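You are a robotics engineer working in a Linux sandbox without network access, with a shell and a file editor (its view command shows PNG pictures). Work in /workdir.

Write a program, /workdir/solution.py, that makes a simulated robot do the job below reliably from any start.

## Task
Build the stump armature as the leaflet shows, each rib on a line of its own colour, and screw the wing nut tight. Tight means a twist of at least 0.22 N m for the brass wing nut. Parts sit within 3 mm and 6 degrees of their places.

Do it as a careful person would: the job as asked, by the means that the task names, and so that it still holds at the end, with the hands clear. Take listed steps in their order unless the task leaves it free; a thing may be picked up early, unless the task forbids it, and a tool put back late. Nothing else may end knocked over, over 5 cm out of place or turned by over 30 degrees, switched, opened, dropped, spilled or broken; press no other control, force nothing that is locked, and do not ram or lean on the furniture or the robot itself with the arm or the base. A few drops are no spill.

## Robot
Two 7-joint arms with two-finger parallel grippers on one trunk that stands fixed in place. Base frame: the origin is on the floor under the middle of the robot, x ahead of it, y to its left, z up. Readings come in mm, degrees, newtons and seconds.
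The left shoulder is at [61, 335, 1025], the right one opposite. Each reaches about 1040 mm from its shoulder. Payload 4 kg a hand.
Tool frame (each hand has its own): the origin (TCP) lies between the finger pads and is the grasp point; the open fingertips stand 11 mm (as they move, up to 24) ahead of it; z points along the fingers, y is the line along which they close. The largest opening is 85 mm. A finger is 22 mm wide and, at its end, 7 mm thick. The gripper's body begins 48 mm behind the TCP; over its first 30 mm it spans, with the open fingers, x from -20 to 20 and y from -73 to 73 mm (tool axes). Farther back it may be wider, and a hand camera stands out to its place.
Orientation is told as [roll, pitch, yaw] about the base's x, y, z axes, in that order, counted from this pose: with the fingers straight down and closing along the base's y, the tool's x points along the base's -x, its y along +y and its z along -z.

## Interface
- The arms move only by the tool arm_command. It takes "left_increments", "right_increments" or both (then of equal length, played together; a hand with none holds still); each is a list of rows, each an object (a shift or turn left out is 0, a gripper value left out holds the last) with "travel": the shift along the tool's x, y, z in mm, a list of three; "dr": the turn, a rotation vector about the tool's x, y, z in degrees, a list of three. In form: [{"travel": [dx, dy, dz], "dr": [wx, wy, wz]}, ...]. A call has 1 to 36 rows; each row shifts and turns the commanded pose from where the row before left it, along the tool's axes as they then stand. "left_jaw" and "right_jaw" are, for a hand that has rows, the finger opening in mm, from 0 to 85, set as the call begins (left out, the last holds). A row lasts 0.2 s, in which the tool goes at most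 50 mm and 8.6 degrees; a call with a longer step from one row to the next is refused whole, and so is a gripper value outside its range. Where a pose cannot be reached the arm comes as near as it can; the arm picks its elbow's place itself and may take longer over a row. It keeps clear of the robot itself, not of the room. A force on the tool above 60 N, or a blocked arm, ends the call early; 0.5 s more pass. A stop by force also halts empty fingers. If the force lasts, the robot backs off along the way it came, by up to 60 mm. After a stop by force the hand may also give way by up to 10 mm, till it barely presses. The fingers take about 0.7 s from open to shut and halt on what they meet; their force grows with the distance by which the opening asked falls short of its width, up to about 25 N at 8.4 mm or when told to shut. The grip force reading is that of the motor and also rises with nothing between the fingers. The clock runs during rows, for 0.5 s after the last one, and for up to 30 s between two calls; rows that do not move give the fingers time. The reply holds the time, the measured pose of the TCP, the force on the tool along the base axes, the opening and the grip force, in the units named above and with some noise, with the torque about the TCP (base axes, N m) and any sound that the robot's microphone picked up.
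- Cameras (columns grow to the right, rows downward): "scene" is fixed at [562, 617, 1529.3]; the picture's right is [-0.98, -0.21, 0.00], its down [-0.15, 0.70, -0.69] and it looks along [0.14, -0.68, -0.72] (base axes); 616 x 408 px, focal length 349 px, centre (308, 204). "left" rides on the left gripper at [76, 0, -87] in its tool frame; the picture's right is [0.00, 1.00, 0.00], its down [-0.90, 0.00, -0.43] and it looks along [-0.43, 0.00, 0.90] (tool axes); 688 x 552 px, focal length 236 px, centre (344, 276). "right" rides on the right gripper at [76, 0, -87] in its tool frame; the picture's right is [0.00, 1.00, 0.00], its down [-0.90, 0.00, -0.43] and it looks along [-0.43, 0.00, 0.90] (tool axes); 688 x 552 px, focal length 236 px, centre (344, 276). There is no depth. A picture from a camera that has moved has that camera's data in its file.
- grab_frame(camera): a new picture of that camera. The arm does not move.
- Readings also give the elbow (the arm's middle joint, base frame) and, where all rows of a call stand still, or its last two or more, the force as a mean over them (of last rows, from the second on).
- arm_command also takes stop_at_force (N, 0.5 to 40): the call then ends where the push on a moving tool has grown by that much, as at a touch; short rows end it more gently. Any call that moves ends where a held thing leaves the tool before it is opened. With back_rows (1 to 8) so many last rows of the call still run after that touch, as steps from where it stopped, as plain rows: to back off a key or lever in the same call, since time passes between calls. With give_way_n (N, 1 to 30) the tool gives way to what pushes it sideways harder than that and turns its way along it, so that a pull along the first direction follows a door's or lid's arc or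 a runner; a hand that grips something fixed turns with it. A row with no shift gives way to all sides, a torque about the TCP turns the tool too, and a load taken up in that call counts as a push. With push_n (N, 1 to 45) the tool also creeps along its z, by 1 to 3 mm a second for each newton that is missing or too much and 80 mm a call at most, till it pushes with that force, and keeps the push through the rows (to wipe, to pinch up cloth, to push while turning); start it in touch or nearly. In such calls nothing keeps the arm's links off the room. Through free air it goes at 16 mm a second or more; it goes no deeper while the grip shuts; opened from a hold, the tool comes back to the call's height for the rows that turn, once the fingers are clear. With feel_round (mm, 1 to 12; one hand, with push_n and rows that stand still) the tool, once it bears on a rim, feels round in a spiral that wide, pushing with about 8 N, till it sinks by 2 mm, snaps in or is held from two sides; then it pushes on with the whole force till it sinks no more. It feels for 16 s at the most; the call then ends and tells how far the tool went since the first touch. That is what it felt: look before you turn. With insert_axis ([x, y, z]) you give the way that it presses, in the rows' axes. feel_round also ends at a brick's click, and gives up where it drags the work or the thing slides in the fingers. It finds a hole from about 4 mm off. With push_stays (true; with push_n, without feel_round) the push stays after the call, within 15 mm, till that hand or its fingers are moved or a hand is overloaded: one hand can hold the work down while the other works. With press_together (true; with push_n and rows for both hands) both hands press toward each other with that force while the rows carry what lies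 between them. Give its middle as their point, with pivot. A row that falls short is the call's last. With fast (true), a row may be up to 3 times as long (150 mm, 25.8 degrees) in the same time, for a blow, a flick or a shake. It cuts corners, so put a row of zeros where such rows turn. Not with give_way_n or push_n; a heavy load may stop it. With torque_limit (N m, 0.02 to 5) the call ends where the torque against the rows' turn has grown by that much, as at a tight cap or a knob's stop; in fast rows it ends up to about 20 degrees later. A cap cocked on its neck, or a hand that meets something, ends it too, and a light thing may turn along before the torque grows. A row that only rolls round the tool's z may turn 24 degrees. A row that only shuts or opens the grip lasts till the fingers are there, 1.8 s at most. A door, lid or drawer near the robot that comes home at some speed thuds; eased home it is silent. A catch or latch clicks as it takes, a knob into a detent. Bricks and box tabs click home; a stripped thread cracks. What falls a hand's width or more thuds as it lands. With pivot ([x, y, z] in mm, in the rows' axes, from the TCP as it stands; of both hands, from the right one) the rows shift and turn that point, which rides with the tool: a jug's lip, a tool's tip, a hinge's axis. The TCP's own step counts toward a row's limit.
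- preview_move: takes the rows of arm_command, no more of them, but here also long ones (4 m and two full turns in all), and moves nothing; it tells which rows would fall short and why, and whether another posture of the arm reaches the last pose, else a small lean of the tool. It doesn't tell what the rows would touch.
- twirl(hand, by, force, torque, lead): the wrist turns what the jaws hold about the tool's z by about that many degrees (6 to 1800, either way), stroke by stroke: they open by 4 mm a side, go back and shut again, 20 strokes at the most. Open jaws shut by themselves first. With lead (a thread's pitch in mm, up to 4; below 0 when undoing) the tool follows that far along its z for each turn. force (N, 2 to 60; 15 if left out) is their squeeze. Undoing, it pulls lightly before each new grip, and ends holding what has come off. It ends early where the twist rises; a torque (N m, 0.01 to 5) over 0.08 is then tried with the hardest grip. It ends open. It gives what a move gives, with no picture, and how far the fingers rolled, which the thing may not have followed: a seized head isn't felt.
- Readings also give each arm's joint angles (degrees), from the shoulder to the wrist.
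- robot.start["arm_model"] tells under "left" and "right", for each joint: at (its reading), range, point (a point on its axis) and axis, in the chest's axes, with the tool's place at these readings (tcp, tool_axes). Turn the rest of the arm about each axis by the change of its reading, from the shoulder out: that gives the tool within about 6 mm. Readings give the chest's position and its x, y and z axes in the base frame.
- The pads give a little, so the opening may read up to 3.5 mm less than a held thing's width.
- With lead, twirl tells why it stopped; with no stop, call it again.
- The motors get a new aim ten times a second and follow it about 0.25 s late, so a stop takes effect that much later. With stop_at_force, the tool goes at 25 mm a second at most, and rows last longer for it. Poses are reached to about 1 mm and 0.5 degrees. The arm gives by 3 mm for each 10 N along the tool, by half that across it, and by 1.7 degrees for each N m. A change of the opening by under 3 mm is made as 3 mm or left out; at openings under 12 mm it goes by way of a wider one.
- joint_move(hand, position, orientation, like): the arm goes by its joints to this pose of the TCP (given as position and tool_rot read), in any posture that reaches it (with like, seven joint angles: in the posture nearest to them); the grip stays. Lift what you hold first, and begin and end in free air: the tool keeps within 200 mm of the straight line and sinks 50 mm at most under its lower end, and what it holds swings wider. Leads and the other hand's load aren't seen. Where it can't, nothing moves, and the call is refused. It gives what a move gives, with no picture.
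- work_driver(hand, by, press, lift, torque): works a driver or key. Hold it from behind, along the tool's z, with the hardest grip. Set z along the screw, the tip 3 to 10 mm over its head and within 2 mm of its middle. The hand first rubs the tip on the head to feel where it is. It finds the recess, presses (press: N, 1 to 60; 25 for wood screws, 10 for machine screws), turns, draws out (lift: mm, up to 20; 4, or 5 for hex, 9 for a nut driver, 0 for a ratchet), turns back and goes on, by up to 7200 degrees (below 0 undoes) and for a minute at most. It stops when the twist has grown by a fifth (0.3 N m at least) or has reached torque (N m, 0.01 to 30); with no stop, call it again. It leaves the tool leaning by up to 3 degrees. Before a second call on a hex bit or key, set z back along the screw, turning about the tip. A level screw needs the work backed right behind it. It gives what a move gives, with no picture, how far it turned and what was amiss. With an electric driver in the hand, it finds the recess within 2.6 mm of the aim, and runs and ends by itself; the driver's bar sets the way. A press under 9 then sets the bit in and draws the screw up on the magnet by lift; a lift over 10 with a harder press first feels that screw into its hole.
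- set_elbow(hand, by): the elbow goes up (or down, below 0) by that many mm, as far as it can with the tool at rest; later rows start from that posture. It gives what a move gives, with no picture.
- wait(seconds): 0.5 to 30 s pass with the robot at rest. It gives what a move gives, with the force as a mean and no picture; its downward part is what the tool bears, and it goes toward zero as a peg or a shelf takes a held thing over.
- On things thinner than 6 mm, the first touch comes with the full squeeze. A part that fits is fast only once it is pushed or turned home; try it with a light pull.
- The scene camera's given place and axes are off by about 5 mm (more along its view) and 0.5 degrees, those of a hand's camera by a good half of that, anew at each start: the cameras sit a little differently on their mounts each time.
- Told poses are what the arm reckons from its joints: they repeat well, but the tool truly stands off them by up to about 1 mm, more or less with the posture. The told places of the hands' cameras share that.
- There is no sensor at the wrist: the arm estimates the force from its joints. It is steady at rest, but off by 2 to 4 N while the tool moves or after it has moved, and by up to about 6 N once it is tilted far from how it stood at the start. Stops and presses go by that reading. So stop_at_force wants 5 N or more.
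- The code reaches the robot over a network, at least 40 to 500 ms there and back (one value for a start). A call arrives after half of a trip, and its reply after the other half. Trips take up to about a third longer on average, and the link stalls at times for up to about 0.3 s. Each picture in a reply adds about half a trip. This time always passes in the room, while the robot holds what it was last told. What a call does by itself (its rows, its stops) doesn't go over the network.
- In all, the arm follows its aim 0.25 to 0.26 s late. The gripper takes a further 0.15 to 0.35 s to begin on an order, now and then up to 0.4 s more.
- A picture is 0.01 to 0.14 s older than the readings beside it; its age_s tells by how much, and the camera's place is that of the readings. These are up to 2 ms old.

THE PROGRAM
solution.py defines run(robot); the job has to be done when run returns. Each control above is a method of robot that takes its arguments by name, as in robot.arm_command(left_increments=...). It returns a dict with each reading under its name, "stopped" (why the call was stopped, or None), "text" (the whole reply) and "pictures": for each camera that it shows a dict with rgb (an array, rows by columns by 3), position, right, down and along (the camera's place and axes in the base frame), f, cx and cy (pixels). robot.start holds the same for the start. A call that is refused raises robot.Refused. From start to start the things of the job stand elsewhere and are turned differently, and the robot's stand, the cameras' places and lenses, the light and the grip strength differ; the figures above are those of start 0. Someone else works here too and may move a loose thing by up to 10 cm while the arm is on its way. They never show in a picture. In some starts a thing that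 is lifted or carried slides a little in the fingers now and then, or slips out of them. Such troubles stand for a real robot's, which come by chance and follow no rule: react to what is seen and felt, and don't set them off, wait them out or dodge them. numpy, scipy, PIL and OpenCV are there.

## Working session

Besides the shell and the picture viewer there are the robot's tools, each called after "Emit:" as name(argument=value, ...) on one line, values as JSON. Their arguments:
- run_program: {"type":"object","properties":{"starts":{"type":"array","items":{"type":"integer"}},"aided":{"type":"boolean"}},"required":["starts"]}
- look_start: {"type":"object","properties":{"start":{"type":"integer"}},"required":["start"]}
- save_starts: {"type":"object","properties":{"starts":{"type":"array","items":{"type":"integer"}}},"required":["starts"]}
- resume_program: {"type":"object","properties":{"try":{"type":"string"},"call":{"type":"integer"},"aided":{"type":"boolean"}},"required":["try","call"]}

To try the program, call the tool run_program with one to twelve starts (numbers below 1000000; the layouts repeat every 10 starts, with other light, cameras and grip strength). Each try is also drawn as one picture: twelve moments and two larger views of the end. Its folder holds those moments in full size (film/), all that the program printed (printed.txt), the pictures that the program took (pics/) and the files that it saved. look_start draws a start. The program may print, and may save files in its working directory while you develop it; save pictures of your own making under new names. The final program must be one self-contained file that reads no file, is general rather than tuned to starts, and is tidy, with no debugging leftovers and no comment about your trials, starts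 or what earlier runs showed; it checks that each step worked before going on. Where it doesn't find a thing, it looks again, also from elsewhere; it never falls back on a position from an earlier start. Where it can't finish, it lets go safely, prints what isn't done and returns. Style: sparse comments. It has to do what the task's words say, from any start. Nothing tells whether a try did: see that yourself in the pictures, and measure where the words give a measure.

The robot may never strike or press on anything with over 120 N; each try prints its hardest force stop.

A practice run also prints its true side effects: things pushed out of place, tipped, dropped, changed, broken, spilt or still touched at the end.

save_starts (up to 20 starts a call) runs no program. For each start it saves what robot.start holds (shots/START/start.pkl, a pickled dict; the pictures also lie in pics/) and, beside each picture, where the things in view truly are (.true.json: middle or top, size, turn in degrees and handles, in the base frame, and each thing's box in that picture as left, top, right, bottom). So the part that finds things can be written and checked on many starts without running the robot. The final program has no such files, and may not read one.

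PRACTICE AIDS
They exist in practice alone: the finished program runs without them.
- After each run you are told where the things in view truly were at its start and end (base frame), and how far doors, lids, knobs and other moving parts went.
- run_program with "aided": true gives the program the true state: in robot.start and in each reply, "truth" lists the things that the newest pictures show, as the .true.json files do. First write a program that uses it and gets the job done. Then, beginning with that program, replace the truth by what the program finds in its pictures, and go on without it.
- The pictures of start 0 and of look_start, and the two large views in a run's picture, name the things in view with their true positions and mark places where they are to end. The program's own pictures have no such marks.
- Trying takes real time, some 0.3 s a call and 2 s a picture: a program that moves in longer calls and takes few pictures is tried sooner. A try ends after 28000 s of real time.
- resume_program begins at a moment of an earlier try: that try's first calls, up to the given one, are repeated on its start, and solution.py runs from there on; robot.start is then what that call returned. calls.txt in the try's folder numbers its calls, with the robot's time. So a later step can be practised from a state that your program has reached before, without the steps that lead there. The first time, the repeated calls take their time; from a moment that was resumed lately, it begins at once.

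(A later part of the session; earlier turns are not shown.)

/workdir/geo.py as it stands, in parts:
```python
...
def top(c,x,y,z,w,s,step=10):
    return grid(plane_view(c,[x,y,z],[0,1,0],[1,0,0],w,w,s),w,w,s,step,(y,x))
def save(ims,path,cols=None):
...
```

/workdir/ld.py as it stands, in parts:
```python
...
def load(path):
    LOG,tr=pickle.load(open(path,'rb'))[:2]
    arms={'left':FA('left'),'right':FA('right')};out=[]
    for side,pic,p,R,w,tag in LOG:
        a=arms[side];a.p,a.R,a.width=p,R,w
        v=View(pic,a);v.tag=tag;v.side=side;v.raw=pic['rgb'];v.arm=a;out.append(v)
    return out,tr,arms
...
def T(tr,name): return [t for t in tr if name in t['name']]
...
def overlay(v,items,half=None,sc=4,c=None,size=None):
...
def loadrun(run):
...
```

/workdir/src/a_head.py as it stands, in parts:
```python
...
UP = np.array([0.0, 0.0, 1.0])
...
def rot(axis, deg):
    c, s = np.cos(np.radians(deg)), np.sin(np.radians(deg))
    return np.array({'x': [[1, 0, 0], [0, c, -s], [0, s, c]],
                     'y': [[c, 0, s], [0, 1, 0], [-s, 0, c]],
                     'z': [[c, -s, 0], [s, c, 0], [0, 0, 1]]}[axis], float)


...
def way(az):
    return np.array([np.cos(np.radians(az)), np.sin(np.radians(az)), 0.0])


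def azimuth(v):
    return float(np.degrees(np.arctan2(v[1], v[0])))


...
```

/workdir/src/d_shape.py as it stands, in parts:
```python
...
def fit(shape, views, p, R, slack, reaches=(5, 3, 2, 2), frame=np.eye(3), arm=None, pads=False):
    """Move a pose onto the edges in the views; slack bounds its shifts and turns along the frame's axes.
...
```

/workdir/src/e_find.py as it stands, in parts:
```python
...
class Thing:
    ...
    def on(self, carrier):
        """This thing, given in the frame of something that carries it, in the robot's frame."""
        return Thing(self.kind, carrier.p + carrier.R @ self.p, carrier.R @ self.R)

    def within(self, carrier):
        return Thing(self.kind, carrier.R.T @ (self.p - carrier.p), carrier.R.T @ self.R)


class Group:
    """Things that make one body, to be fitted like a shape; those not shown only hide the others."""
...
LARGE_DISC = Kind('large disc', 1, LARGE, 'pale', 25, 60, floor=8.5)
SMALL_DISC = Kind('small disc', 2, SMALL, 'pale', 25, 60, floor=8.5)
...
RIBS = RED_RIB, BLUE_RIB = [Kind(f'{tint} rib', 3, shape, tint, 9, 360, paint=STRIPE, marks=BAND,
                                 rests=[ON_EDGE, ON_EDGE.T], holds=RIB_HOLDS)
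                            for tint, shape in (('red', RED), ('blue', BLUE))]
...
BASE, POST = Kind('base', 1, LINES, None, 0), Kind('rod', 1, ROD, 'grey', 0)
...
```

Emit:
run_program(starts=[30,33])

```text
start 30: the program ran to its end; ended at 936 s after 436 calls; force stops 0; side effects: none; picture: runs/019_start30/film.png
truly, at the start (base frame, mm): armature base middle [673.0, -114.0, 834.0], turned -81.0 degrees; large slotted disc middle [610.0, 103.0, 752.0], turned -88.0 degrees; spacer tube middle [706.0, 210.0, 750.0], turned -76.0 degrees; small slotted disc middle [607.0, 262.0, 752.0], turned -55.0 degrees; spacer tube middle [719.0, 265.0, 750.0], turned -106.0 degrees; small slotted disc middle [780.0, 89.0, 752.0], turned -32.0 degrees; spacer tube middle [667.0, 358.0, 750.0], turned -82.0 degrees; red root rib middle [754.0, -302.0, 811.0], turned -1.0 degrees; blue branch rib middle [749.0, -440.0, 811.0], turned -1.0 degrees; red root rib middle [753.0, -348.0, 811.0], turned -1.0 degrees; blue branch rib middle [749.0, -486.0, 811.0], turned -1.0 degrees; red root rib middle [753.0, -394.0, 811.0], turned -1.0 degrees; blue branch rib middle [748.0, -532.0, 811.0], turned -1.0 degrees; branch stub middle [601.0, -273.0, 762.0], turned -105.0 degrees; branch stub middle [608.0, -363.0, 762.0], turned -89.0 degrees; branch stub middle [608.0, -412.0, 762.0], turned -96.0 degrees
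truly, at the end (base frame, mm): armature base middle [673.0, -114.0, 834.0], turned -81.0 degrees; large slotted disc middle [673.0, -114.0, 796.0], turned -142.0 degrees; small slotted disc middle [673.0, -114.0, 884.0], turned -142.0 degrees; small slotted disc middle [673.0, -114.0, 840.0], turned -82.0 degrees; red root rib middle [615.0, -90.0, 829.0], turned 158.0 degrees; blue branch rib middle [665.0, -54.0, 829.0], turned 98.0 degrees; red root rib middle [723.0, -75.0, 829.0], turned 39.0 degrees; blue branch rib middle [626.0, -151.0, 829.0], turned -141.0 degrees; red root rib middle [682.0, -177.0, 829.0], turned -81.0 degrees; blue branch rib middle [729.0, -136.0, 829.0], turned -21.0 degrees; branch stub middle [660.0, -18.0, 843.0], turned -1.0 degrees; branch stub middle [597.0, -174.0, 843.0], turned -177.0 degrees; branch stub middle [764.0, -150.0, 843.0], turned -104.0 degrees; crown ring middle [673.0, -114.0, 903.0], turned -121.0 degrees; brass wing nut middle [673.0, -114.0, 929.0], turned -39.0 degrees; vent pin middle [651.0, 545.0, 779.0], turned -90.0 degrees

start 33: the program ran to its end; ended at 839 s after 374 calls; force stops 0; side effects: none; picture: runs/019_start33/film.png
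truly, at the start (base frame, mm): armature base middle [636.0, -103.0, 834.0], turned -98.0 degrees; large slotted disc middle [641.0, 105.0, 752.0], turned -90.0 degrees; spacer tube middle [728.0, 204.0, 750.0], turned -85.0 degrees; small slotted disc middle [625.0, 279.0, 752.0], turned -59.0 degrees; spacer tube middle [724.0, 247.0, 750.0], turned -88.0 degrees; small slotted disc middle [786.0, 104.0, 752.0], turned -52.0 degrees; spacer tube middle [770.0, 346.0, 750.0], turned -70.0 degrees; red root rib middle [744.0, -325.0, 811.0], turned 1.0 degrees; blue branch rib middle [744.0, -463.0, 811.0], turned 1.0 degrees; red root rib middle [745.0, -371.0, 811.0], turned 1.0 degrees; blue branch rib middle [744.0, -509.0, 811.0], turned 1.0 degrees; red root rib middle [746.0, -417.0, 811.0], turned 1.0 degrees; blue branch rib middle [745.0, -555.0, 811.0], turned 1.0 degrees; branch stub middle [632.0, -268.0, 762.0], turned -101.0 degrees; branch stub middle [582.0, -334.0, 762.0], turned -71.0 degrees; branch stub middle [647.0, -394.0, 762.0], turned -124.0 degrees
truly, at the end (base frame, mm): armature base middle [636.0, -103.0, 834.0], turned -98.0 degrees; large slotted disc middle [636.0, -103.0, 796.0], turned -98.0 degrees; small slotted disc middle [636.0, -103.0, 884.0], turned -99.0 degrees; small slotted disc middle [636.0, -103.0, 840.0], turned -39.0 degrees; red root rib middle [586.0, -64.0, 829.0], turned 143.0 degrees; blue branch rib middle [645.0, -44.0, 829.0], turned 83.0 degrees; red root rib middle [695.0, -79.0, 829.0], turned 24.0 degrees; blue branch rib middle [581.0, -126.0, 829.0], turned -157.0 degrees; red root rib middle [627.0, -166.0, 829.0], turned -97.0 degrees; blue branch rib middle [685.0, -142.0, 830.0], turned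 -39.0 degrees; branch stub middle [650.0, -7.0, 843.0], turned 5.0 degrees; branch stub middle [547.0, -140.0, 843.0], turned 128.0 degrees; branch stub middle [714.0, -165.0, 844.0], turned -107.0 degrees; crown ring middle [637.0, -103.0, 903.0], turned -153.0 degrees; brass wing nut middle [636.0, -103.0, 929.0], turned -45.0 degrees; sprue pin middle [651.0, 605.0, 779.0], turned -90.0 degrees
```

View /workdir/runs/019_start30/film.png

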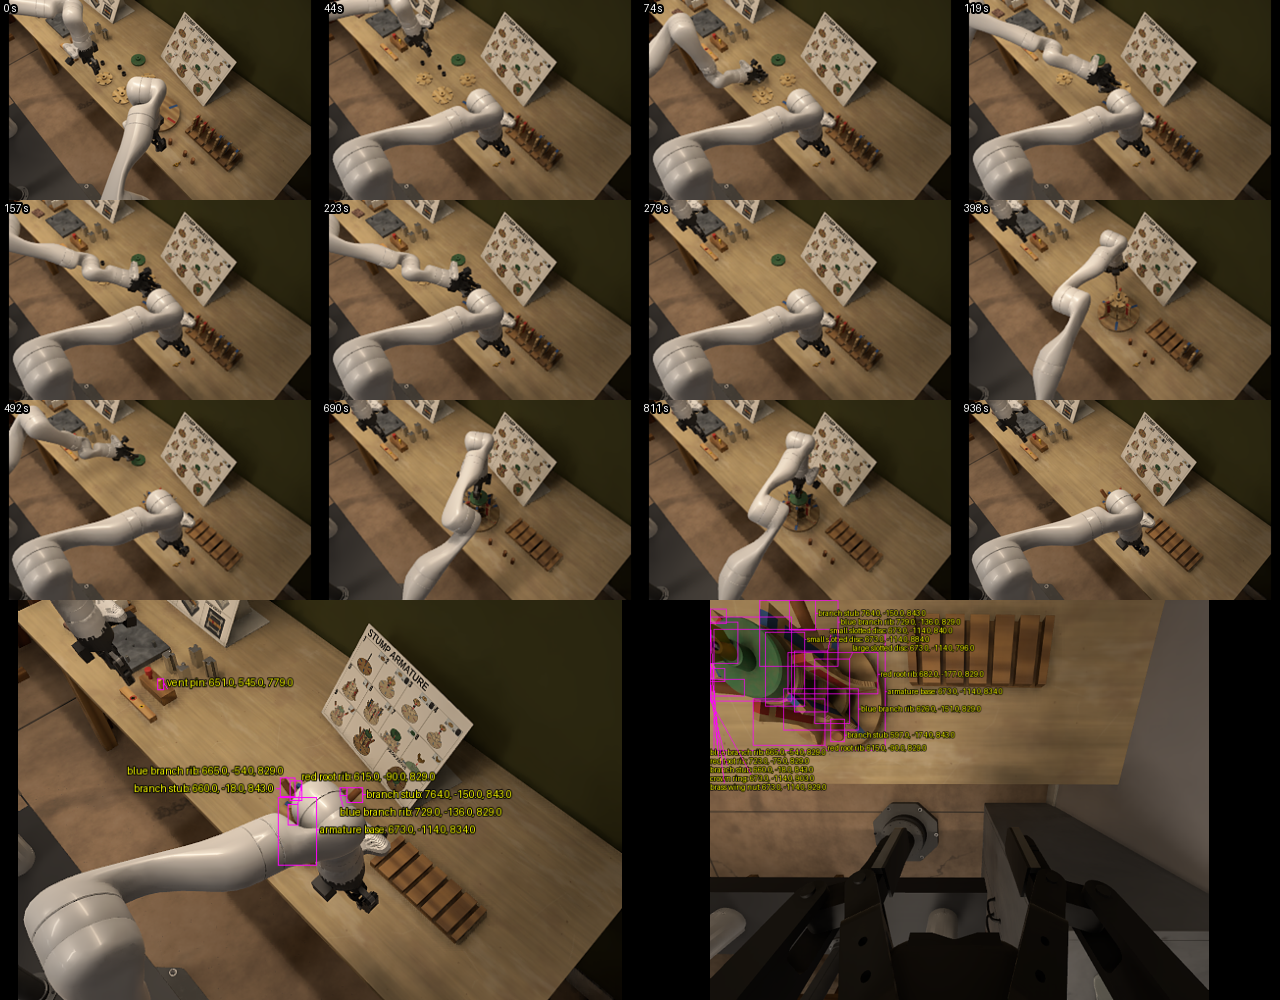

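```bash
cd /workdir; for s in 30 33; do echo == $s; cat runs/019_start$s/printed.txt; grep -v ' play \| jump \| spot \| sight \| held ' runs/019_start$s/log.txt | cut -c1-170; done
```

```text
== 30
17 STEP 0
30 base [674.3, -116.5, 763.7] 39.03 0.99 [0.1, 2.9, 4.2, 0.0, -0.0, 0.2]
30 rack ([714.0, -397.0, 746.0], np.float64(1.36)) ([716.0, -305.0, 746.0], np.float64(1.3)) ([718.0, -351.0, 746.0], np.float64(1.32)) ([714.0, -443.0, 746.0], np.float6
30 STEP 1
54 base [673.8, -114.8, 764.9] 39.0 0.99 [5.7, 2.5, 1.0, 0.0, 0.1, -0.1]
54 STEP 2
54 fetch spacer [707.4, 208.8, 740.0] 0.0 22.22
93 seat -0.2 [-0.8, 0.4, -0.2]
98 placed spacer [-0.1, -0.2, 0.0] [0.0, 0.0, 0.0] 0.96
98 STEP 3
98 fetch large disc [611.2, 101.6, 740.0] 2.03 16.16
131 seat -0.24 [-0.3, 0.7, 19.8]
136 placed large disc [0.0, -0.2, 0.0] [0.0, 0.0, 0.1] 0.86
136 STEP 4
136 fetch spacer [719.7, 263.0, 740.0] 30.0 26.4
167 seat -0.25 [-0.1, 0.9, 43.7]
172 placed spacer [0.4, 0.1, 0.0] [0.0, 0.0, 0.0] 0.95
172 STEP 5
172 fetch small disc [781.1, 87.1, 740.0] -2.43 15.62
201 seat -0.56 [-0.5, 0.7, 63.5]
205 placed small disc [-0.1, -0.1, 0.0] [0.0, 0.0, 0.1] 0.9
205 STEP 6
205 fetch spacer [668.1, 356.9, 740.0] 0.0 31.57
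231 seat -0.37 [-0.2, 0.3, 87.6]
235 placed spacer [0.0, -0.2, 0.0] [0.0, 0.0, 0.0] 0.96
235 STEP 7
235 fetch small disc [607.3, 261.0, 740.0] 35.09 26.69
265 seat -0.55 [-0.5, 0.8, 107.4]
269 placed small disc [-0.2, 0.1, 0.0] [0.0, 0.0, -0.4] 0.9
269 STEP 8
282 fetch red rib [715.8, -305.0, 746.0] -0.81 17.76
312 deck -0.1 in [24.3, -0.1, 0.2]
320 placed red rib [0.8, 0.1, 0.0] [-0.3, -0.2, 0.5] 0.88
320 STEP 9
320 fetch red rib [717.6, -351.1, 746.0] -1.02 20.42
344 deck -0.14 in [24.3, 0.6, 0.1]
350 placed red rib [0.0, 0.4, 0.0] [0.5, -0.2, 1.5] 0.89
350 STEP 10
350 fetch red rib [714.3, -397.0, 746.0] -1.06 22.98
373 deck 0.14 in [21.8, 0.4, 0.9]
380 placed red rib [0.1, -0.1, 0.0] [0.1, 0.5, 0.0] 0.83
380 STEP 11
380 fetch blue rib [713.8, -443.3, 746.0] -0.73 25.97
409 deck -0.18 in [24.6, 0.5, 0.4]
416 placed blue rib [-0.3, 0.2, 0.0] [-0.0, -0.0, 0.3] 0.82
416 STEP 12
416 fetch blue rib [713.2, -489.6, 746.0] -0.67 28.96
440 deck 0.02 in [22.1, -0.8, 1.0]
447 placed blue rib [0.5, -0.3, 0.0] [-0.2, 0.2, -1.6] 0.82
447 STEP 13
447 fetch blue rib [712.6, -535.8, 746.0] -0.5 29.42
471 deck 0.12 in [22.5, -0.2, 0.9]
477 placed blue rib [-1.0, 0.4, 0.0] [0.7, 0.7, 1.1] 0.83
477 STEP 14
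486 fetch cap [836.6, 234.1, 740.0] -10.0 25.61
511 seat 0.72 [-0.3, 1.0, 124.7]
516 placed cap [-0.1, 0.0, 0.0] [0.0, 0.0, 0.0] 0.92
516 STEP 15
531 fetch wing nut [547.1, -373.8, 740.0] 73.09 23.64
555 nut down [-0.4, -0.1, 161.1]
562 STEP 16
616 twist 0.17 -0.07 -0.15
624 twist 0.08 -0.07 -0.15
658 twist -0.03 0.01 -0.15
680 twist -0.01 0.0 -0.15
699 twist 0.07 0.01 0.04
724 twist 0.08 0.01 -0.16
760 twist 0.08 0.01 -0.18
781 twist 0.22 0.0 -0.21
789 twist 0.21 0.0 -0.21
796 twist 0.05 0.0 -0.11
805 twist 0.31 0.0 -0.2
812 twist 0.48 0.0 -0.37
815 placed wing nut [-0.2, -0.2, 1.0] [0.0, 0.0, 2.6] 0.81
821 placed red rib [-0.1, -0.6, -0.0] [0.0, -0.0, -0.5] 0.91
821 placed red rib [0.2, 0.2, -0.0] [0.3, 0.0, 0.3] 0.77
821 placed red rib [-0.2, -0.6, -0.0] [0.2, 0.1, 0.7] 0.8
821 placed blue rib [-0.0, -0.4, -0.0] [0.1, 0.0, 0.3] 0.86
821 placed blue rib [-0.2, -0.3, -0.0] [0.2, -0.1, 1.3] 0.94
821 placed blue rib [0.1, 0.1, -0.0] [0.2, 0.1, 0.5] 0.81
821 STEP 17
821 stub plan 13.36 20 69.87 [0.2, -0.3, -0.9]
821 fetch stub [601.4, -276.4, 740.0] -30.0 12.82
828 bore 1 0.98 -0.13
851 stub in [0.7, -0.8, 0.9]
851 stub in [0.7, -0.8, 0.9]
851 stub in [0.7, -0.8, 0.9]
857 placed stub [0.1, -1.3, -0.1] [0.2, -0.2, 0.0] 0.95
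857 STEP 18
857 stub plan 18.62 30 -128.73 [0.2, 0.0, -1.0]
857 fetch stub [609.3, -366.1, 740.0] -45.0 18.51
864 bore 1 1.0 -0.14
881 stub in [-0.1, -0.2, -3.4]
881 stub in [-0.1, -0.2, -3.4]
881 stub in [-0.1, -0.2, -3.4]
890 placed stub [0.2, 0.6, -1.2] [-0.2, -0.1, 0.0] 0.95
890 STEP 19
890 stub plan 26.07 60 15.5 [0.1, 0.8, -0.5]
890 fetch stub [608.7, -415.7, 740.0] 60.0 22.9
902 bore 1 0.92 -0.14
921 stub in [-1.5, 0.8, 2.7]
921 stub in [-1.5, 0.8, 2.7]
921 stub in [-1.5, 0.8, 2.7]
922 stub in [-1.4, 0.8, 2.2]
929 placed stub [0.1, -1.2, 0.2] [0.4, -0.0, -0.0] 0.93
== 33
16 STEP 0
28 base [635.1, -104.6, 764.4] 22.22 0.97 [0.2, 2.1, 1.1, 0.2, -0.3, -0.1]
28 rack ([705.0, -373.0, 746.0], np.float64(1.21)) ([705.0, -418.0, 746.0], np.float64(1.24)) ([708.0, -326.0, 746.0], np.float64(0.98)) ([707.0, -555.0, 746.0], np.float
28 STEP 1
52 base [636.3, -104.2, 764.7] 22.08 0.97 [1.5, 2.4, -4.1, -0.2, -0.0, -0.1]
52 STEP 2
52 fetch spacer [729.9, 202.6, 740.0] 70.0 22.54
94 seat -0.3 [0.1, -0.1, -0.3]
98 placed spacer [0.3, -0.2, 0.0] [0.0, 0.0, 0.0] 0.97
98 STEP 3
98 fetch large disc [642.2, 103.3, 740.0] -0.28 14.59
122 seat -0.54 [-0.4, 0.2, 19.5]
127 placed large disc [0.3, -0.1, 0.0] [0.0, 0.0, -0.2] 0.86
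127 STEP 4
127 fetch spacer [725.7, 245.7, 740.0] 10.0 24.61
162 seat -0.77 [-0.9, -0.4, 43.2]
167 placed spacer [0.1, -0.0, 0.0] [0.0, 0.0, 0.0] 0.93
167 STEP 5
167 fetch small disc [787.6, 102.3, 740.0] -22.46 17.06
192 seat -0.33 [-1.2, -0.4, 63.7]
197 placed small disc [0.2, -0.2, 0.0] [0.0, 0.0, 0.2] 0.89
197 STEP 6
197 fetch spacer [772.0, 344.5, 740.0] 0.0 31.1
224 seat -0.65 [-0.6, -0.6, 87.2]
228 placed spacer [-0.1, -0.0, 0.0] [0.0, 0.0, 0.0] 0.97
228 STEP 7
228 fetch small disc [626.5, 278.4, 740.0] 30.91 26.43
251 seat -0.41 [-1.1, -0.0, 107.7]
257 placed small disc [-0.1, 0.1, 0.0] [0.0, 0.0, -0.1] 0.9
257 STEP 8
270 fetch red rib [708.0, -326.4, 746.0] 2.12 20.34
299 deck 0.67 in [24.8, -0.4, 0.6]
306 placed red rib [0.4, 0.1, 0.0] [-0.0, -0.2, 0.0] 0.83
306 STEP 9
306 fetch red rib [704.6, -372.6, 746.0] 0.49 22.73
329 deck 0.11 in [24.1, 0.7, 0.5]
334 placed red rib [-0.2, -0.9, 0.0] [-0.2, -0.2, -0.6] 0.91
334 STEP 10
334 fetch red rib [705.4, -418.3, 746.0] 0.42 25.55
354 deck 1.12 in [21.9, -0.3, 1.2]
361 placed red rib [0.8, -0.5, 0.0] [-0.0, 0.2, 0.0] 0.78
361 STEP 11
361 fetch blue rib [706.2, -464.1, 746.0] 0.39 28.5
387 deck 0.41 in [25.3, 0.3, 0.4]
394 placed blue rib [-1.2, -0.1, 0.0] [-0.1, 0.3, -0.0] 0.75
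394 STEP 12
394 fetch blue rib [706.6, -509.7, 746.0] 0.86 31.41
417 deck 0.42 in [23.7, 0.4, 0.3]
425 placed blue rib [-0.8, 0.5, 0.0] [-0.2, 0.5, -1.2] 0.82
425 STEP 13
425 fetch blue rib [707.3, -555.1, 746.0] 0.8 31.85
448 deck -0.16 in [23.3, -0.2, 2.7]
455 placed blue rib [1.8, 0.1, 0.0] [0.3, -0.9, 1.5] 0.66
455 STEP 14
464 fetch cap [817.7, 249.3, 740.0] 0.0 26.38
493 seat 0.98 [-0.4, -0.4, 124.5]
497 placed cap [0.4, -0.8, 0.0] [0.0, 0.0, 0.0] 0.88
497 STEP 15
513 fetch wing nut [626.4, -467.3, 740.0] 71.86 25.62
538 nut down [-0.4, -0.0, 159.7]
545 STEP 16
698 twist 0.21 -0.05 -0.18
704 twist 0.33 -0.05 -0.32
715 twist 0.4 -0.05 -0.44
722 placed wing nut [-0.0, -0.1, -0.3] [0.0, 0.0, 4.8] 0.78
727 placed red rib [0.1, -0.2, 0.0] [0.0, -0.0, 0.3] 0.86
727 placed red rib [0.2, 0.2, -0.0] [-0.2, 0.1, -0.7] 0.79
727 placed red rib [-0.3, -0.3, -0.0] [0.1, -0.1, 0.4] 0.75
727 placed blue rib [0.1, -0.3, 0.0] [0.1, 0.1, 0.4] 0.72
727 placed blue rib [-0.1, -0.4, -0.0] [0.1, -0.0, 1.3] 0.8
727 placed blue rib [-0.0, -0.5, 0.0] [0.5, 0.1, 0.6] 0.61
727 STEP 17
727 stub plan 12.88 40 82.47 [-0.0, -0.0, -1.0]
727 fetch stub [631.3, -268.7, 740.0] -30.0 12.49
736 bore 1 1.0 -0.18
759 stub in [0.5, 0.8, 0.9]
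759 stub in [0.5, 0.8, 0.9]
759 stub in [0.5, 0.8, 0.9]
765 placed stub [0.2, -0.2, 0.1] [-0.1, -0.1, 0.0] 0.89
765 STEP 18
765 stub plan 18.47 20 159.82 [0.3, 0.4, -0.9]
765 fetch stub [581.6, -335.5, 740.0] -45.0 16.93
776 bore 1 0.98 -0.1
795 stub in [0.1, -0.4, 1.4]
795 stub in [0.1, -0.4, 1.4]
795 stub in [0.1, -0.4, 1.4]
803 placed stub [0.2, 0.4, -0.8] [-0.2, -0.1, -0.0] 0.92
803 STEP 19
803 stub plan 20.83 40 -35.74 [0.0, 0.0, -1.0]
803 fetch stub [645.7, -395.2, 740.0] -60.0 20.68
810 bore 1 0.99 -0.13
826 stub in [0.6, -0.1, 0.2]
826 stub in [0.6, -0.1, 0.2]
826 stub in [0.6, -0.1, 0.2]
832 placed stub [0.2, -2.1, -0.1] [0.9, 0.1, 0.0] 0.7
```

```bash
cd /workdir; awk '/STEP 13/,/STEP 14/' runs/019_start33/log.txt | cut -c1-250; grep -c . runs/019_start33/log.txt; grep -i 'crack\|thud\|click' runs/019_start3?/log.txt | cut -c1-50,150-300; ls runs/019_start33; grep -h 'stop_at_force.: 7' runs/019_start3?/log.txt | cut -c1-130
```

```text
425 STEP 13
425 fetch blue rib [707.3, -555.1, 746.0] 0.8 31.85
429    r play [740.7, -554.6, 975.0] err [1.4, 0.1, 0.6] [0.0, -0.1, 0.0] F [-0.1, 0.7, -0.3] T -0.24 w 50.2 [-16, 54, 14, 34, -17, 81, 25]   
431    r play [740.7, -554.6, 916.5] err [-0.2, 0.2, -0.9] [0.0, -0.1, 0.0] F [0.5, 1.1, 0.3] T -0.26 w 50.2 [-15, 55, 15, 44, -18, 71, 28]   
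431 spot blue rib [709.3, -558.4, 746.0] 1.21 0.47 0.8
432    r play [747.3, -557.6, 887.0] err [0.2, -0.2, -0.2] [0.0, -0.1, 0.1] F [0.6, 0.3, -0.6] T -0.05 w 22.1 [-15, 58, 15, 44, -18, 69, 29]   
435    r play [747.3, -557.6, 857.0] err [0.1, -0.2, 0.6] [0.0, -0.0, 0.0] F [-0.5, 0.3, -1.0] T -0.16 w 22.1 [-15, 59, 14, 47, -19, 65, 30] {'stop_at_force': 8}  
436    r play [747.3, -557.6, 857.0] err [0.3, 0.2, 0.6] [0.1, -0.1, -0.0] F [-0.4, 2.4, -0.8] T -0.19 w 9.2 [-15, 59, 14, 47, -19, 65, 30]   
440    r play [717.3, -163.7, 921.3] err [0.3, -0.4, -1.0] [0.0, 0.2, -0.1] F [-1.0, 0.7, -0.8] T -0.05 w 8.9 [30, 54, 31, 50, -16, 73, -44]   
440 held blue rib [-1.0, -0.3, -1.2] [-0.1, 0.7, -0.2] 0.68 [112, 93, 76, 71]
442    r play [715.7, -162.6, 889.3] err [0.1, -0.4, 0.8] [-0.1, -0.0, 0.1] F [-0.7, 1.0, -1.1] T -0.19 w 8.9 [30, 54, 30, 54, -16, 68, -44]   
445    r play [715.7, -162.6, 865.3] err [0.4, -0.0, 9.9] [-0.1, -0.0, 0.0] F [-0.7, 0.9, -0.1] T -0.2 w 8.9 [30, 55, 30, 55, -16, 66, -44] {'stop_at_force': 6} stopped in row 7 (right hand): the force on the tool changed by as much as  
446    r play [713.1, -160.7, 875.7] err [0.2, -0.1, -0.5] [-0.1, -0.0, 0.1] F [-0.4, 1.6, 0.2] T -0.21 w 8.9 [30, 55, 30, 55, -16, 66, -44]   
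448    r play [684.7, -140.1, 875.7] err [1.5, -1.3, 2.2] [-0.0, -0.2, -0.0] F [1.7, 0.0, 2.3] T -0.23 w 8.9 [34, 52, 30, 61, -16, 64, -46] {'stop_at_force': 7}  
448 deck -0.16 in [23.3, -0.2, 2.7]
450    r play [684.7, -140.1, 875.7] err [1.5, -1.3, 2.0] [-0.0, 0.1, 0.0] F [-0.8, 0.7, 0.4] T -0.12 w 22.1 [34, 52, 30, 61, -16, 64, -46]   
451    r play [684.7, -140.1, 925.7] err [-0.6, -0.3, 0.4] [-0.1, -0.0, 0.0] F [-0.4, 1.0, -1.1] T -0.07 w 22.1 [34, 50, 30, 57, -15, 70, -46]   
455    r play [582.7, -125.5, 985.0] err [0.6, 0.4, -1.0] [0.3, -0.2, -0.1] F [0.3, -0.2, -1.1] T -0.1 w 70.3 [30, 22, 12, 98, -9, 36, 8]   
455 sight [635.5, -104.9, 764.0] [-0.3, -0.3, 0.2] -1.43 0.77
455 placed blue rib [1.8, 0.1, 0.0] [0.3, -0.9, 1.5] 0.66
455 STEP 14
494
calls.txt
film
film.png
fits0.jpg
fits1.jpg
fits2.jpg
fits3.jpg
log.txt
pics
printed.txt
solution.py
states.pkl
views.pkl
312    r play [618.5, -95.3, 876.1] err [-2.3, 1.5, -0.3] [-0.0, 0.3, 0.0] F [-2.7, -1.1, 0.2] T 0.01 w 8.9 [9, 59, -30, 48, 17, 8
344    r play [720.4, -79.3, 875.0] err [1.7, 2.2, -0.4] [0.2, -0.3, -0.1] F [4.4, 1.7, -0.8] T 0.1 w 8.9 [20, 55, 2, 51, -6, 63, 
373    r play [683.1, -176.1, 875.6] err [0.4, -0.7, -0.0] [-0.0, -0.0, -0.1] F [-0.6, -2.7, 0.1] T 0.18 w 8.9 [32, 58, 35, 51, -1
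409    r play [664.9, -57.7, 875.1] err [-0.9, 2.9, -0.0] [0.3, 0.3, 0.2] F [0.7, 2.2, -1.7] T 0.01 w 8.9 [17, 56, -5, 50, -8, 72,
440    r play [627.5, -154.1, 875.6] err [-1.2, 0.1, 0.2] [-0.1, 0.2, 0.0] F [-2.6, -2.7, 1.0] T -0.09 w 8.9 [37, 62, 52, 51, -37,
471    r play [730.3, -137.8, 875.9] err [1.0, -0.4, 0.1] [-0.3, -0.1, -0.1] F [1.3, -1.9, -2.2] T 0.26 w 8.9 [31, 57, 31, 51, -20
299    r play [589.1, -68.0, 875.6] err [-2.3, 2.6, -0.7] [-0.0, 0.4, 0.3] F [-3.1, 2.9, -0.6] T -0.07 w 8.9 [8, 55, -33, 59, 16, 
329    r play [691.0, -82.1, 876.1] err [2.3, 1.5, -0.2] [0.2, -0.2, 0.1] F [4.0, 5.5, -4.1] T -0.2 w 8.9 [21, 50, 0, 61, -1, 57, 
354    r play [626.7, -164.3, 875.5] err [-0.7, -0.4, -0.6] [-0.1, -0.1, -0.1] F [-1.2, -0.3, -1.5] T -0.05 w 8.9 [36, 53, 35, 62,
387    r play [643.9, -45.6, 875.7] err [-0.2, 3.6, -0.5] [0.5, -0.1, 0.2] F [0.6, 6.2, -2.9] T -0.14 w 8.9 [18, 51, -8, 61, -4, 6
417    r play [580.5, -127.2, 876.3] err [-1.7, -0.9, -0.6] [-0.2, 0.3, 0.1] F [-4.1, -0.6, -0.9] T -0.17 w 9.2 [42, 58, 53, 61, -
448    r play [684.7, -140.1, 875.7] err [1.5, -1.3, 2.2] [-0.0, -0.2, -0.0] F [1.7, 0.0, 2.3] T -0.23 w 8.9 [34, 52, 30, 61, -16,
```

View /workdir/runs/019_start33/fits2.jpg

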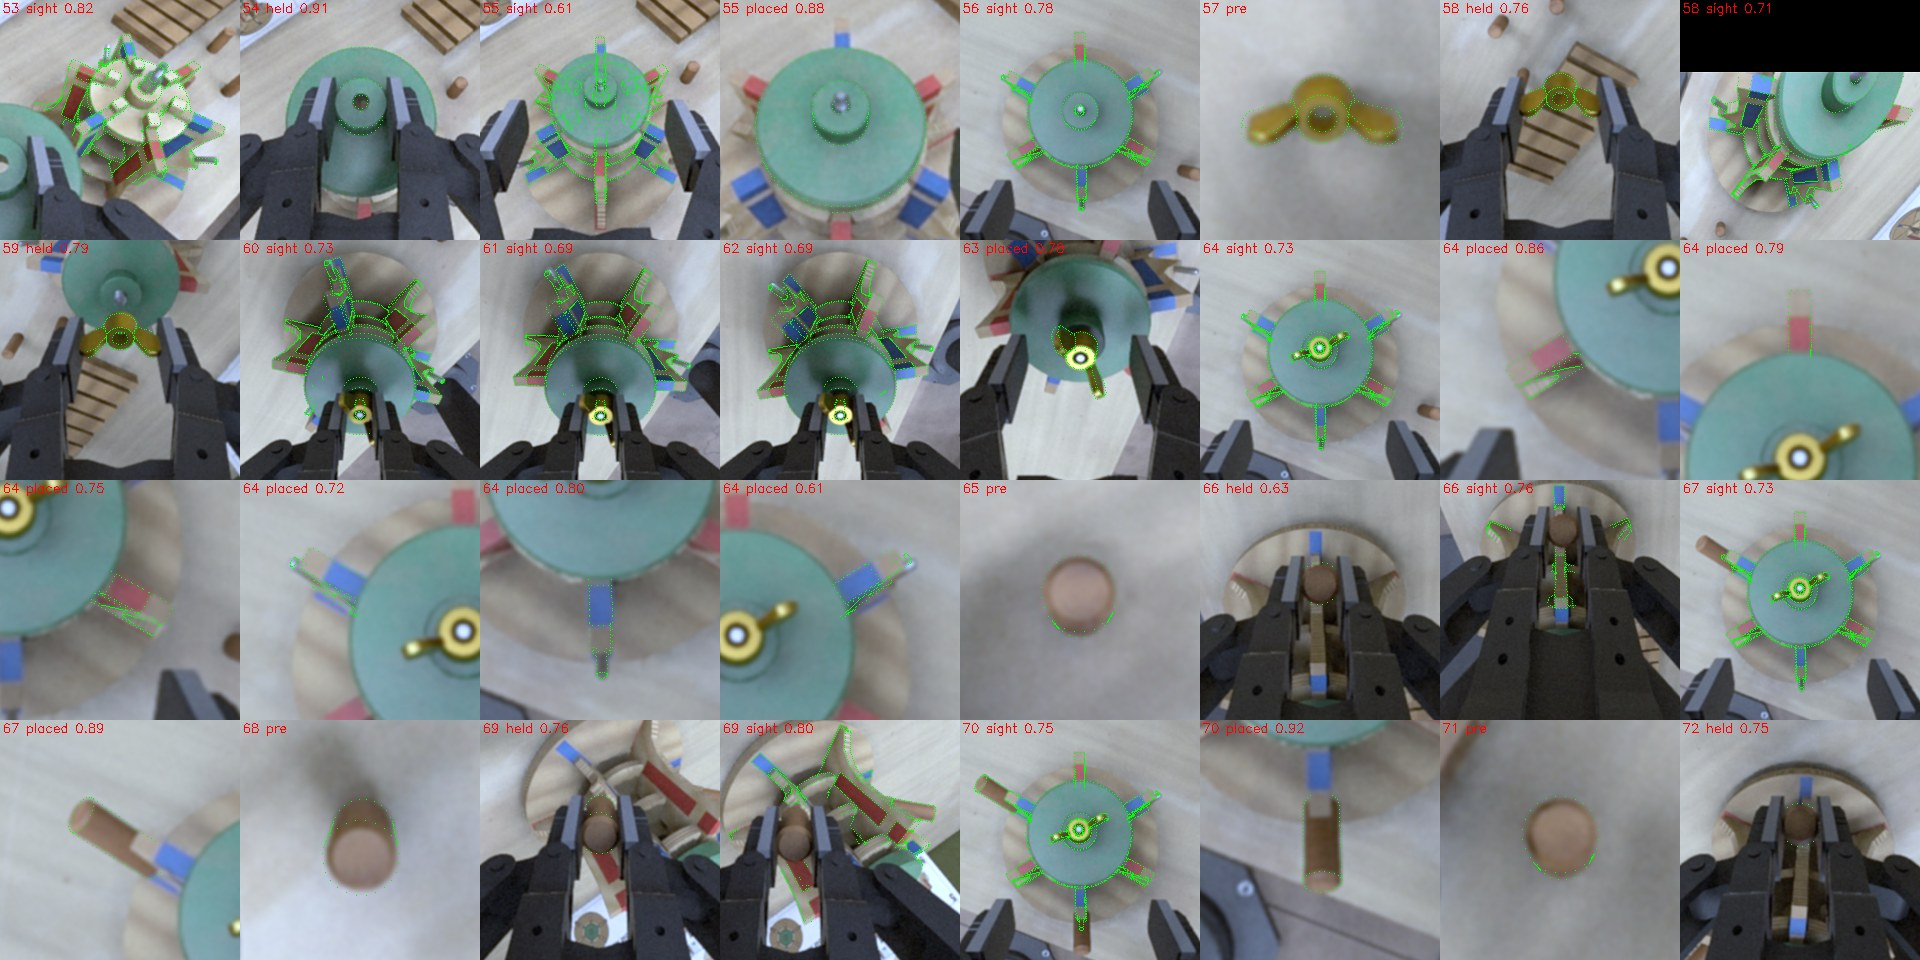

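```bash
cd /workdir; cat dv.py | head -30; cat > t21.py <<'E'
from ld import *
import sys
run=sys.argv[1]
L=loadrun(run);S=pickle.load(open(glob.glob('runs/%s'%run)[0]+'/states.pkl','rb'))
K={k.name:k for k in [*globals().values()] if isinstance(k,Kind)}
up=lambda t:Thing(K[t[0]],t[1],t[2])
meta=pickle.load(open('runs/%s/views.pkl'%run,'rb'))
st=S[14];built=[up(t) for t in st['built']];base=up(st['base'])
t0,t1=S[13]['t']+20,S[15]['t']-8
vs=[L[i] for i in range(len(L)) if t0<meta[i][6]<t1]
ims=[]
for v in vs:
    p,R,met=fit(Group(built),[v],base.p,base.R,[12,12,1.5,0,0,10],(6,4,3,2,2))
    if met<.6: print(v.n,v.side,'no',met);continue
    B=Thing(BASE,p,R);print(v.n,v.side,round(v.t),round(met,2),np.round(p,1),round(B.yaw,1))
    for part in [t for t in built if t.kind in RIBS]:
        line=round(part.yaw/60)*60;nom=Thing(part.kind,24*way(line),rot('z',line))
        due=nom.on(B);body=Group([t.within(nom) for t in [nom]+[t for t in built if t is not part]],shown=[0])
        q,Q,m=fit(body,[v],due.p,due.R,[8,3,2,1,4,3],(5,3,2,2),due.R)
        d=due.R.T@(q-due.p);top=due.R.T@(q+Q[:,2]*120-due.p)
        print('   ',part.kind.name[:3],line,'foot %.1f top %.1f z %.1f met %.2f'%(d[0],top[0],d[2],m))
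    ims.append(overlay(v,[(body,due.p,due.R)],c=due.middle,half=70,size=480))
from PIL import Image
Image.fromarray(np.hstack(ims[:4])).save('v/a.jpg')
E
python3 t21.py 019_start33
```

```text
import sys,pickle,glob,numpy as np,cv2
from PIL import Image
from geo import save
np.set_printoptions(precision=2,suppress=True,linewidth=160)
def lab(im,t):
    im=np.ascontiguousarray(im).copy();cv2.putText(im,str(t),(3,14),0,.5,(255,255,0),1);return im
50 right 455 0.76 [ 635.5 -104.9  764.1] 22.7
    red 120 foot 0.3 top 0.3 z -0.0 met 0.85
    red 0 foot 0.2 top -0.0 z -0.0 met 0.93
    red -120 foot 0.4 top 1.4 z -0.1 met 0.74
    blu 60 foot -0.9 top -0.5 z -0.0 met 0.77
    blu 180 foot -0.5 top 0.4 z -0.0 met 0.83
    blu -60 foot 2.2 top -0.2 z 0.1 met 0.67
51 left 464 0.8 [ 636.2 -103.4  764.6] 22.6
    red 120 foot 0.5 top 0.7 z 0.1 met 0.99
    red 0 foot 0.2 top 0.2 z 0.1 met 0.80
    red -120 foot -0.7 top 1.7 z -0.0 met 0.66
    blu 60 foot -0.5 top -0.5 z 0.0 met 0.85
    blu 180 foot -0.0 top 0.2 z -0.0 met 0.88
    blu -60 foot 0.9 top 0.4 z 0.1 met 0.86
52 left no 0.0
53 left 482 0.78 [ 636.3 -103.2  764.5] 22.5
    red 120 foot -0.3 top 0.4 z -0.1 met 0.96
    red 0 foot -0.1 top 0.1 z 0.0 met 0.84
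    red -120 foot 0.2 top 1.0 z 0.0 met 0.74
    blu 60 foot -0.2 top 0.3 z 0.1 met 0.82
    blu 180 foot 0.1 top 0.3 z -0.1 met 0.93
    blu -60 foot 3.3 top -0.1 z 0.4 met 0.82
54 left no 0.21142719686031342
```

```bash
cd /workdir; grep -H ' base \[' runs/01[0189]*/log.txt | cut -c6-120 | head -50; grep ' sight ' runs/019_start33/log.txt | head -32 | cut -c1-80
```

```text
010_start1/log.txt:33 base [655.1, -108.3, 763.7] 36.44 0.99 [1.8, -1.0, -0.6, 0.0, -0.2, 0.1]
010_start1/log.txt:57 base [653.7, -107.7, 763.8] 36.43 0.99 [2.8, -3.3, -5.7, 0.2, 0.0, -0.1]
011_start0/log.txt:28 base [673.8, -112.5, 764.2] 39.17 0.99 [-1.9, -0.0, 1.5, -0.5, 0.2, 0.0]
011_start0/log.txt:54 base [672.1, -112.8, 764.2] 39.08 0.99 [-0.4, -0.3, -0.2, -0.2, 0.0, 0.1]
011_start3/log.txt:29 base [635.8, -103.8, 764.3] 22.27 0.98 [2.8, 1.9, -7.7, -0.3, 0.1, 0.3]
011_start3/log.txt:53 base [636.0, -102.1, 764.3] 22.35 0.99 [5.2, -0.8, 0.7, 0.2, -0.4, -0.1]
011_start4/log.txt:30 base [689.3, -113.0, 763.6] 34.25 0.99 [-3.3, 2.6, 0.4, 0.1, -0.2, 0.3]
011_start4/log.txt:56 base [692.6, -114.3, 762.8] 34.31 0.98 [-0.0, 0.9, -1.4, 0.2, 0.0, 0.0]
018_start20/log.txt:28 base [670.4, -114.3, 764.0] 39.11 0.99 [-5.0, -0.0, 5.9, 0.3, 0.1, 0.2]
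018_start20/log.txt:140 base [674.5, -114.0, 763.4] 39.02 0.99 [5.2, 1.7, -6.9, 0.0, 0.0, -0.2]
018_start27/log.txt:27 base [660.1, -96.4, 765.5] 30.38 0.97 [-3.2, -2.8, 3.1, -0.3, 0.2, -0.2]
018_start27/log.txt:126 base [659.0, -98.3, 763.6] 30.36 0.97 [-1.1, -1.1, -1.7, 0.1, -0.0, -0.0]
019_start30/log.txt:30 base [674.3, -116.5, 763.7] 39.03 0.99 [0.1, 2.9, 4.2, 0.0, -0.0, 0.2]
019_start30/log.txt:54 base [673.8, -114.8, 764.9] 39.0 0.99 [5.7, 2.5, 1.0, 0.0, 0.1, -0.1]
019_start33/log.txt:28 base [635.1, -104.6, 764.4] 22.22 0.97 [0.2, 2.1, 1.1, 0.2, -0.3, -0.1]
019_start33/log.txt:52 base [636.3, -104.2, 764.7] 22.08 0.97 [1.5, 2.4, -4.1, -0.2, -0.0, -0.1]
78 sight [635.4, -104.2, 764.0] [-0.9, 0.0, -0.7] -0.04 0.9
98 sight [635.8, -103.5, 764.1] [0.4, 0.7, 0.1] 0.04 0.88
109 sight [635.5, -103.8, 763.9] [-0.3, -0.3, -0.1] -0.1 0.88
127 sight [635.7, -103.7, 764.0] [0.3, 0.1, 0.0] 0.18 0.76
151 sight [636.7, -103.9, 764.1] [1.0, -0.2, 0.1] 0.0 0.88
167 sight [637.2, -103.5, 764.0] [0.5, 0.4, -0.0] 0.01 0.84
179 sight [636.5, -103.3, 764.0] [-0.7, 0.3, -0.0] -0.14 0.9
197 sight [636.4, -104.6, 764.0] [-0.1, -1.3, 0.0] 0.09 0.63
213 sight [636.5, -103.9, 764.1] [0.1, 0.7, 0.1] -0.0 0.85
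228 sight [637.1, -103.5, 763.9] [0.6, 0.4, -0.3] 0.08 0.82
242 sight [636.8, -103.1, 763.9] [-0.3, 0.4, 0.1] 0.01 0.8
257 sight [636.5, -103.6, 763.9] [-0.3, -0.5, -0.0] 0.05 0.56
270 sight [635.6, -104.2, 763.5] [-1.0, -0.5, -0.4] -0.07 0.8
306 sight [635.7, -104.7, 763.7] [0.1, -0.5, 0.2] 0.11 0.77
334 sight [635.4, -104.8, 763.5] [-0.3, -0.1, -0.1] -0.62 0.79
361 sight [635.4, -104.8, 763.8] [-0.1, 0.1, 0.3] 0.22 0.76
394 sight [635.7, -105.0, 763.7] [0.3, -0.3, -0.1] 0.03 0.77
425 sight [635.7, -104.7, 763.8] [0.1, 0.4, 0.1] 2.23 0.72
455 sight [635.5, -104.9, 764.0] [-0.3, -0.3, 0.2] -1.43 0.77
464 sight [636.2, -103.5, 764.6] [0.7, 1.5, 0.5] -0.16 0.8
482 sight [636.3, -103.1, 764.5] [0.1, 0.3, -0.0] -0.04 0.82
497 sight [636.1, -103.2, 764.4] [-0.1, -0.1, -0.1] 0.32 0.61
513 sight [635.3, -104.5, 763.7] [-0.9, -1.3, -0.8] -0.02 0.78
529 sight [636.5, -104.2, 764.8] [1.2, 0.3, 1.1] -0.16 0.71
698 sight [634.9, -104.4, 763.9] [-1.6, -0.2, -0.9] -0.18 0.73
704 sight [635.3, -104.1, 764.0] [0.4, 0.3, 0.1] -0.14 0.69
715 sight [635.2, -104.0, 764.0] [-0.1, 0.1, -0.0] -0.12 0.69
727 sight [635.8, -104.8, 763.6] [0.6, -0.9, -0.4] -0.1 0.73
752 sight [636.7, -104.0, 763.9] [0.9, 0.9, 0.3] 0.21 0.76
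765 sight [636.0, -104.5, 763.7] [-0.7, -0.5, -0.2] -0.16 0.73
790 sight [636.8, -104.2, 763.5] [0.7, 0.3, -0.2] -0.12 0.8
803 sight [636.0, -104.9, 763.5] [-0.8, -0.7, -0.0] 0.17 0.75
```

```bash
cd /workdir; cat > t22.py <<'E'
from ld import *
import sys
run=sys.argv[1]
L=loadrun(run);S=pickle.load(open(glob.glob('runs/%s'%run)[0]+'/states.pkl','rb'))
K={k.name:k for k in [*globals().values()] if isinstance(k,Kind)}
up=lambda t:Thing(K[t[0]],t[1],t[2])
meta=pickle.load(open('runs/%s/views.pkl'%run,'rb'))
ims=[];y0=up(S[2]['base']).yaw
for n in range(9,15):
    st=S[n];built=[up(t) for t in st['built']];base=up(st['base'])
    i=max(i for i in range(len(L)) if meta[i][6]<=st['t']);v=L[i]
    out=[]
    for name,sel in (('all',lambda t:True),('lines',lambda t:t.kind is BASE),('large',lambda t:t.kind is LARGE_DISC),('small',lambda t:t.kind is SMALL_DISC),('ribs',lambda t:t.kind in RIBS)):
        body=Group(built,shown=[k for k,t in enumerate(built) if sel(t)])
        r=[fit(body,[v],base.p,rot('z',y0+d),[.5,.5,.5,0,0,10],(4,3,2,2)) for d in (-2.5,0,2.5)]
        out.append(name+' '+' '.join('%.1f/%d'%(azimuth(R[:,0])-y0,m*100) for p,R,m in r))
    print(n,i,' | '.join(out))
    if n>=13: ims.append(overlay(v,[(Group(built),base.p,rot('z',y0))],c=base.p+60*UP,half=115,size=900))
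from PIL import Image
Image.fromarray(np.hstack(ims[:4])).save('v/a.jpg')
E
python3 t22.py 019_start30; python3 t22.py 019_start33
```

```text
9 35 all 0.1/82 0.1/82 0.1/82 | lines -0.0/85 -0.0/85 -0.0/85 | large 0.8/59 0.9/60 1.5/60 | small 1.1/91 1.2/91 1.2/91 | ribs 0.1/90 0.2/90 0.2/90
10 38 all -0.3/81 -0.2/80 -0.1/80 | lines 0.0/93 0.0/93 0.0/93 | large -1.3/62 -1.2/63 -1.1/65 | small -0.5/92 -0.5/91 -0.4/91 | ribs -1.2/85 -1.2/85 -0.5/83
11 41 all -0.3/80 -0.2/79 -0.1/79 | lines 0.1/89 0.1/89 0.1/89 | large -0.8/67 -0.8/66 -0.7/68 | small -0.1/90 -0.1/90 -0.1/90 | ribs -0.8/88 -0.8/88 -0.5/84
12 44 all -0.0/84 -0.0/84 0.0/85 | lines 0.1/85 0.1/85 0.1/85 | large 0.2/64 0.3/64 0.4/64 | small 0.4/93 0.5/92 0.5/92 | ribs -0.2/87 -0.1/87 -0.1/88
13 47 all 0.1/84 0.1/84 0.1/84 | lines -0.1/77 -0.0/78 -0.0/79 | large -0.6/55 -0.6/54 -0.1/52 | small 0.4/94 0.4/94 0.4/94 | ribs 0.2/86 0.2/85 0.2/85
14 50 all -0.4/82 -0.4/82 -0.2/81 | lines 0.1/79 0.2/80 0.2/80 | large -2.4/60 -2.3/58 -2.2/59 | small -0.8/94 -0.8/94 -0.7/94 | ribs -0.5/83 -0.5/84 -0.3/83
9 35 all 0.2/79 0.2/79 0.2/79 | lines 0.1/86 0.1/86 0.1/85 | large -3.6/52 1.2/52 1.3/52 | small 0.2/90 0.2/91 0.2/91 | ribs 0.2/82 0.2/83 0.2/83
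10 38 all -0.4/79 -0.4/79 -0.4/80 | lines 0.1/85 0.1/85 0.1/84 | large -5.2/51 -0.5/48 -0.4/48 | small -1.1/91 -1.1/90 -1.1/91 | ribs -0.6/86 -0.6/86 -0.6/86
11 41 all -0.2/78 -0.2/78 -0.2/78 | lines 0.1/83 0.1/84 0.2/84 | large -4.4/50 -2.5/41 1.6/47 | small -0.6/88 -0.6/87 -0.5/88 | ribs -0.3/82 -0.3/82 -0.3/82
12 44 all -0.2/78 -0.2/77 -0.1/77 | lines 0.1/87 0.1/86 0.1/86 | large -3.8/52 -3.6/51 0.9/50 | small -0.2/88 -0.1/88 -0.1/88 | ribs -0.3/78 -0.3/78 -0.3/78
13 47 all 1.3/67 2.0/72 2.1/73 | lines -0.2/63 -0.1/62 1.2/47 | large 2.0/51 2.1/52 2.5/52 | small 2.9/87 2.9/86 2.9/86 | ribs 1.0/64 2.0/76 2.0/75
14 50 all 0.6/75 0.7/76 0.7/75 | lines 0.6/61 0.7/61 0.9/64 | large -0.3/62 0.0/60 3.5/44 | small 0.1/89 0.3/88 0.2/89 | ribs 0.6/76 0.7/76 0.7/76
```

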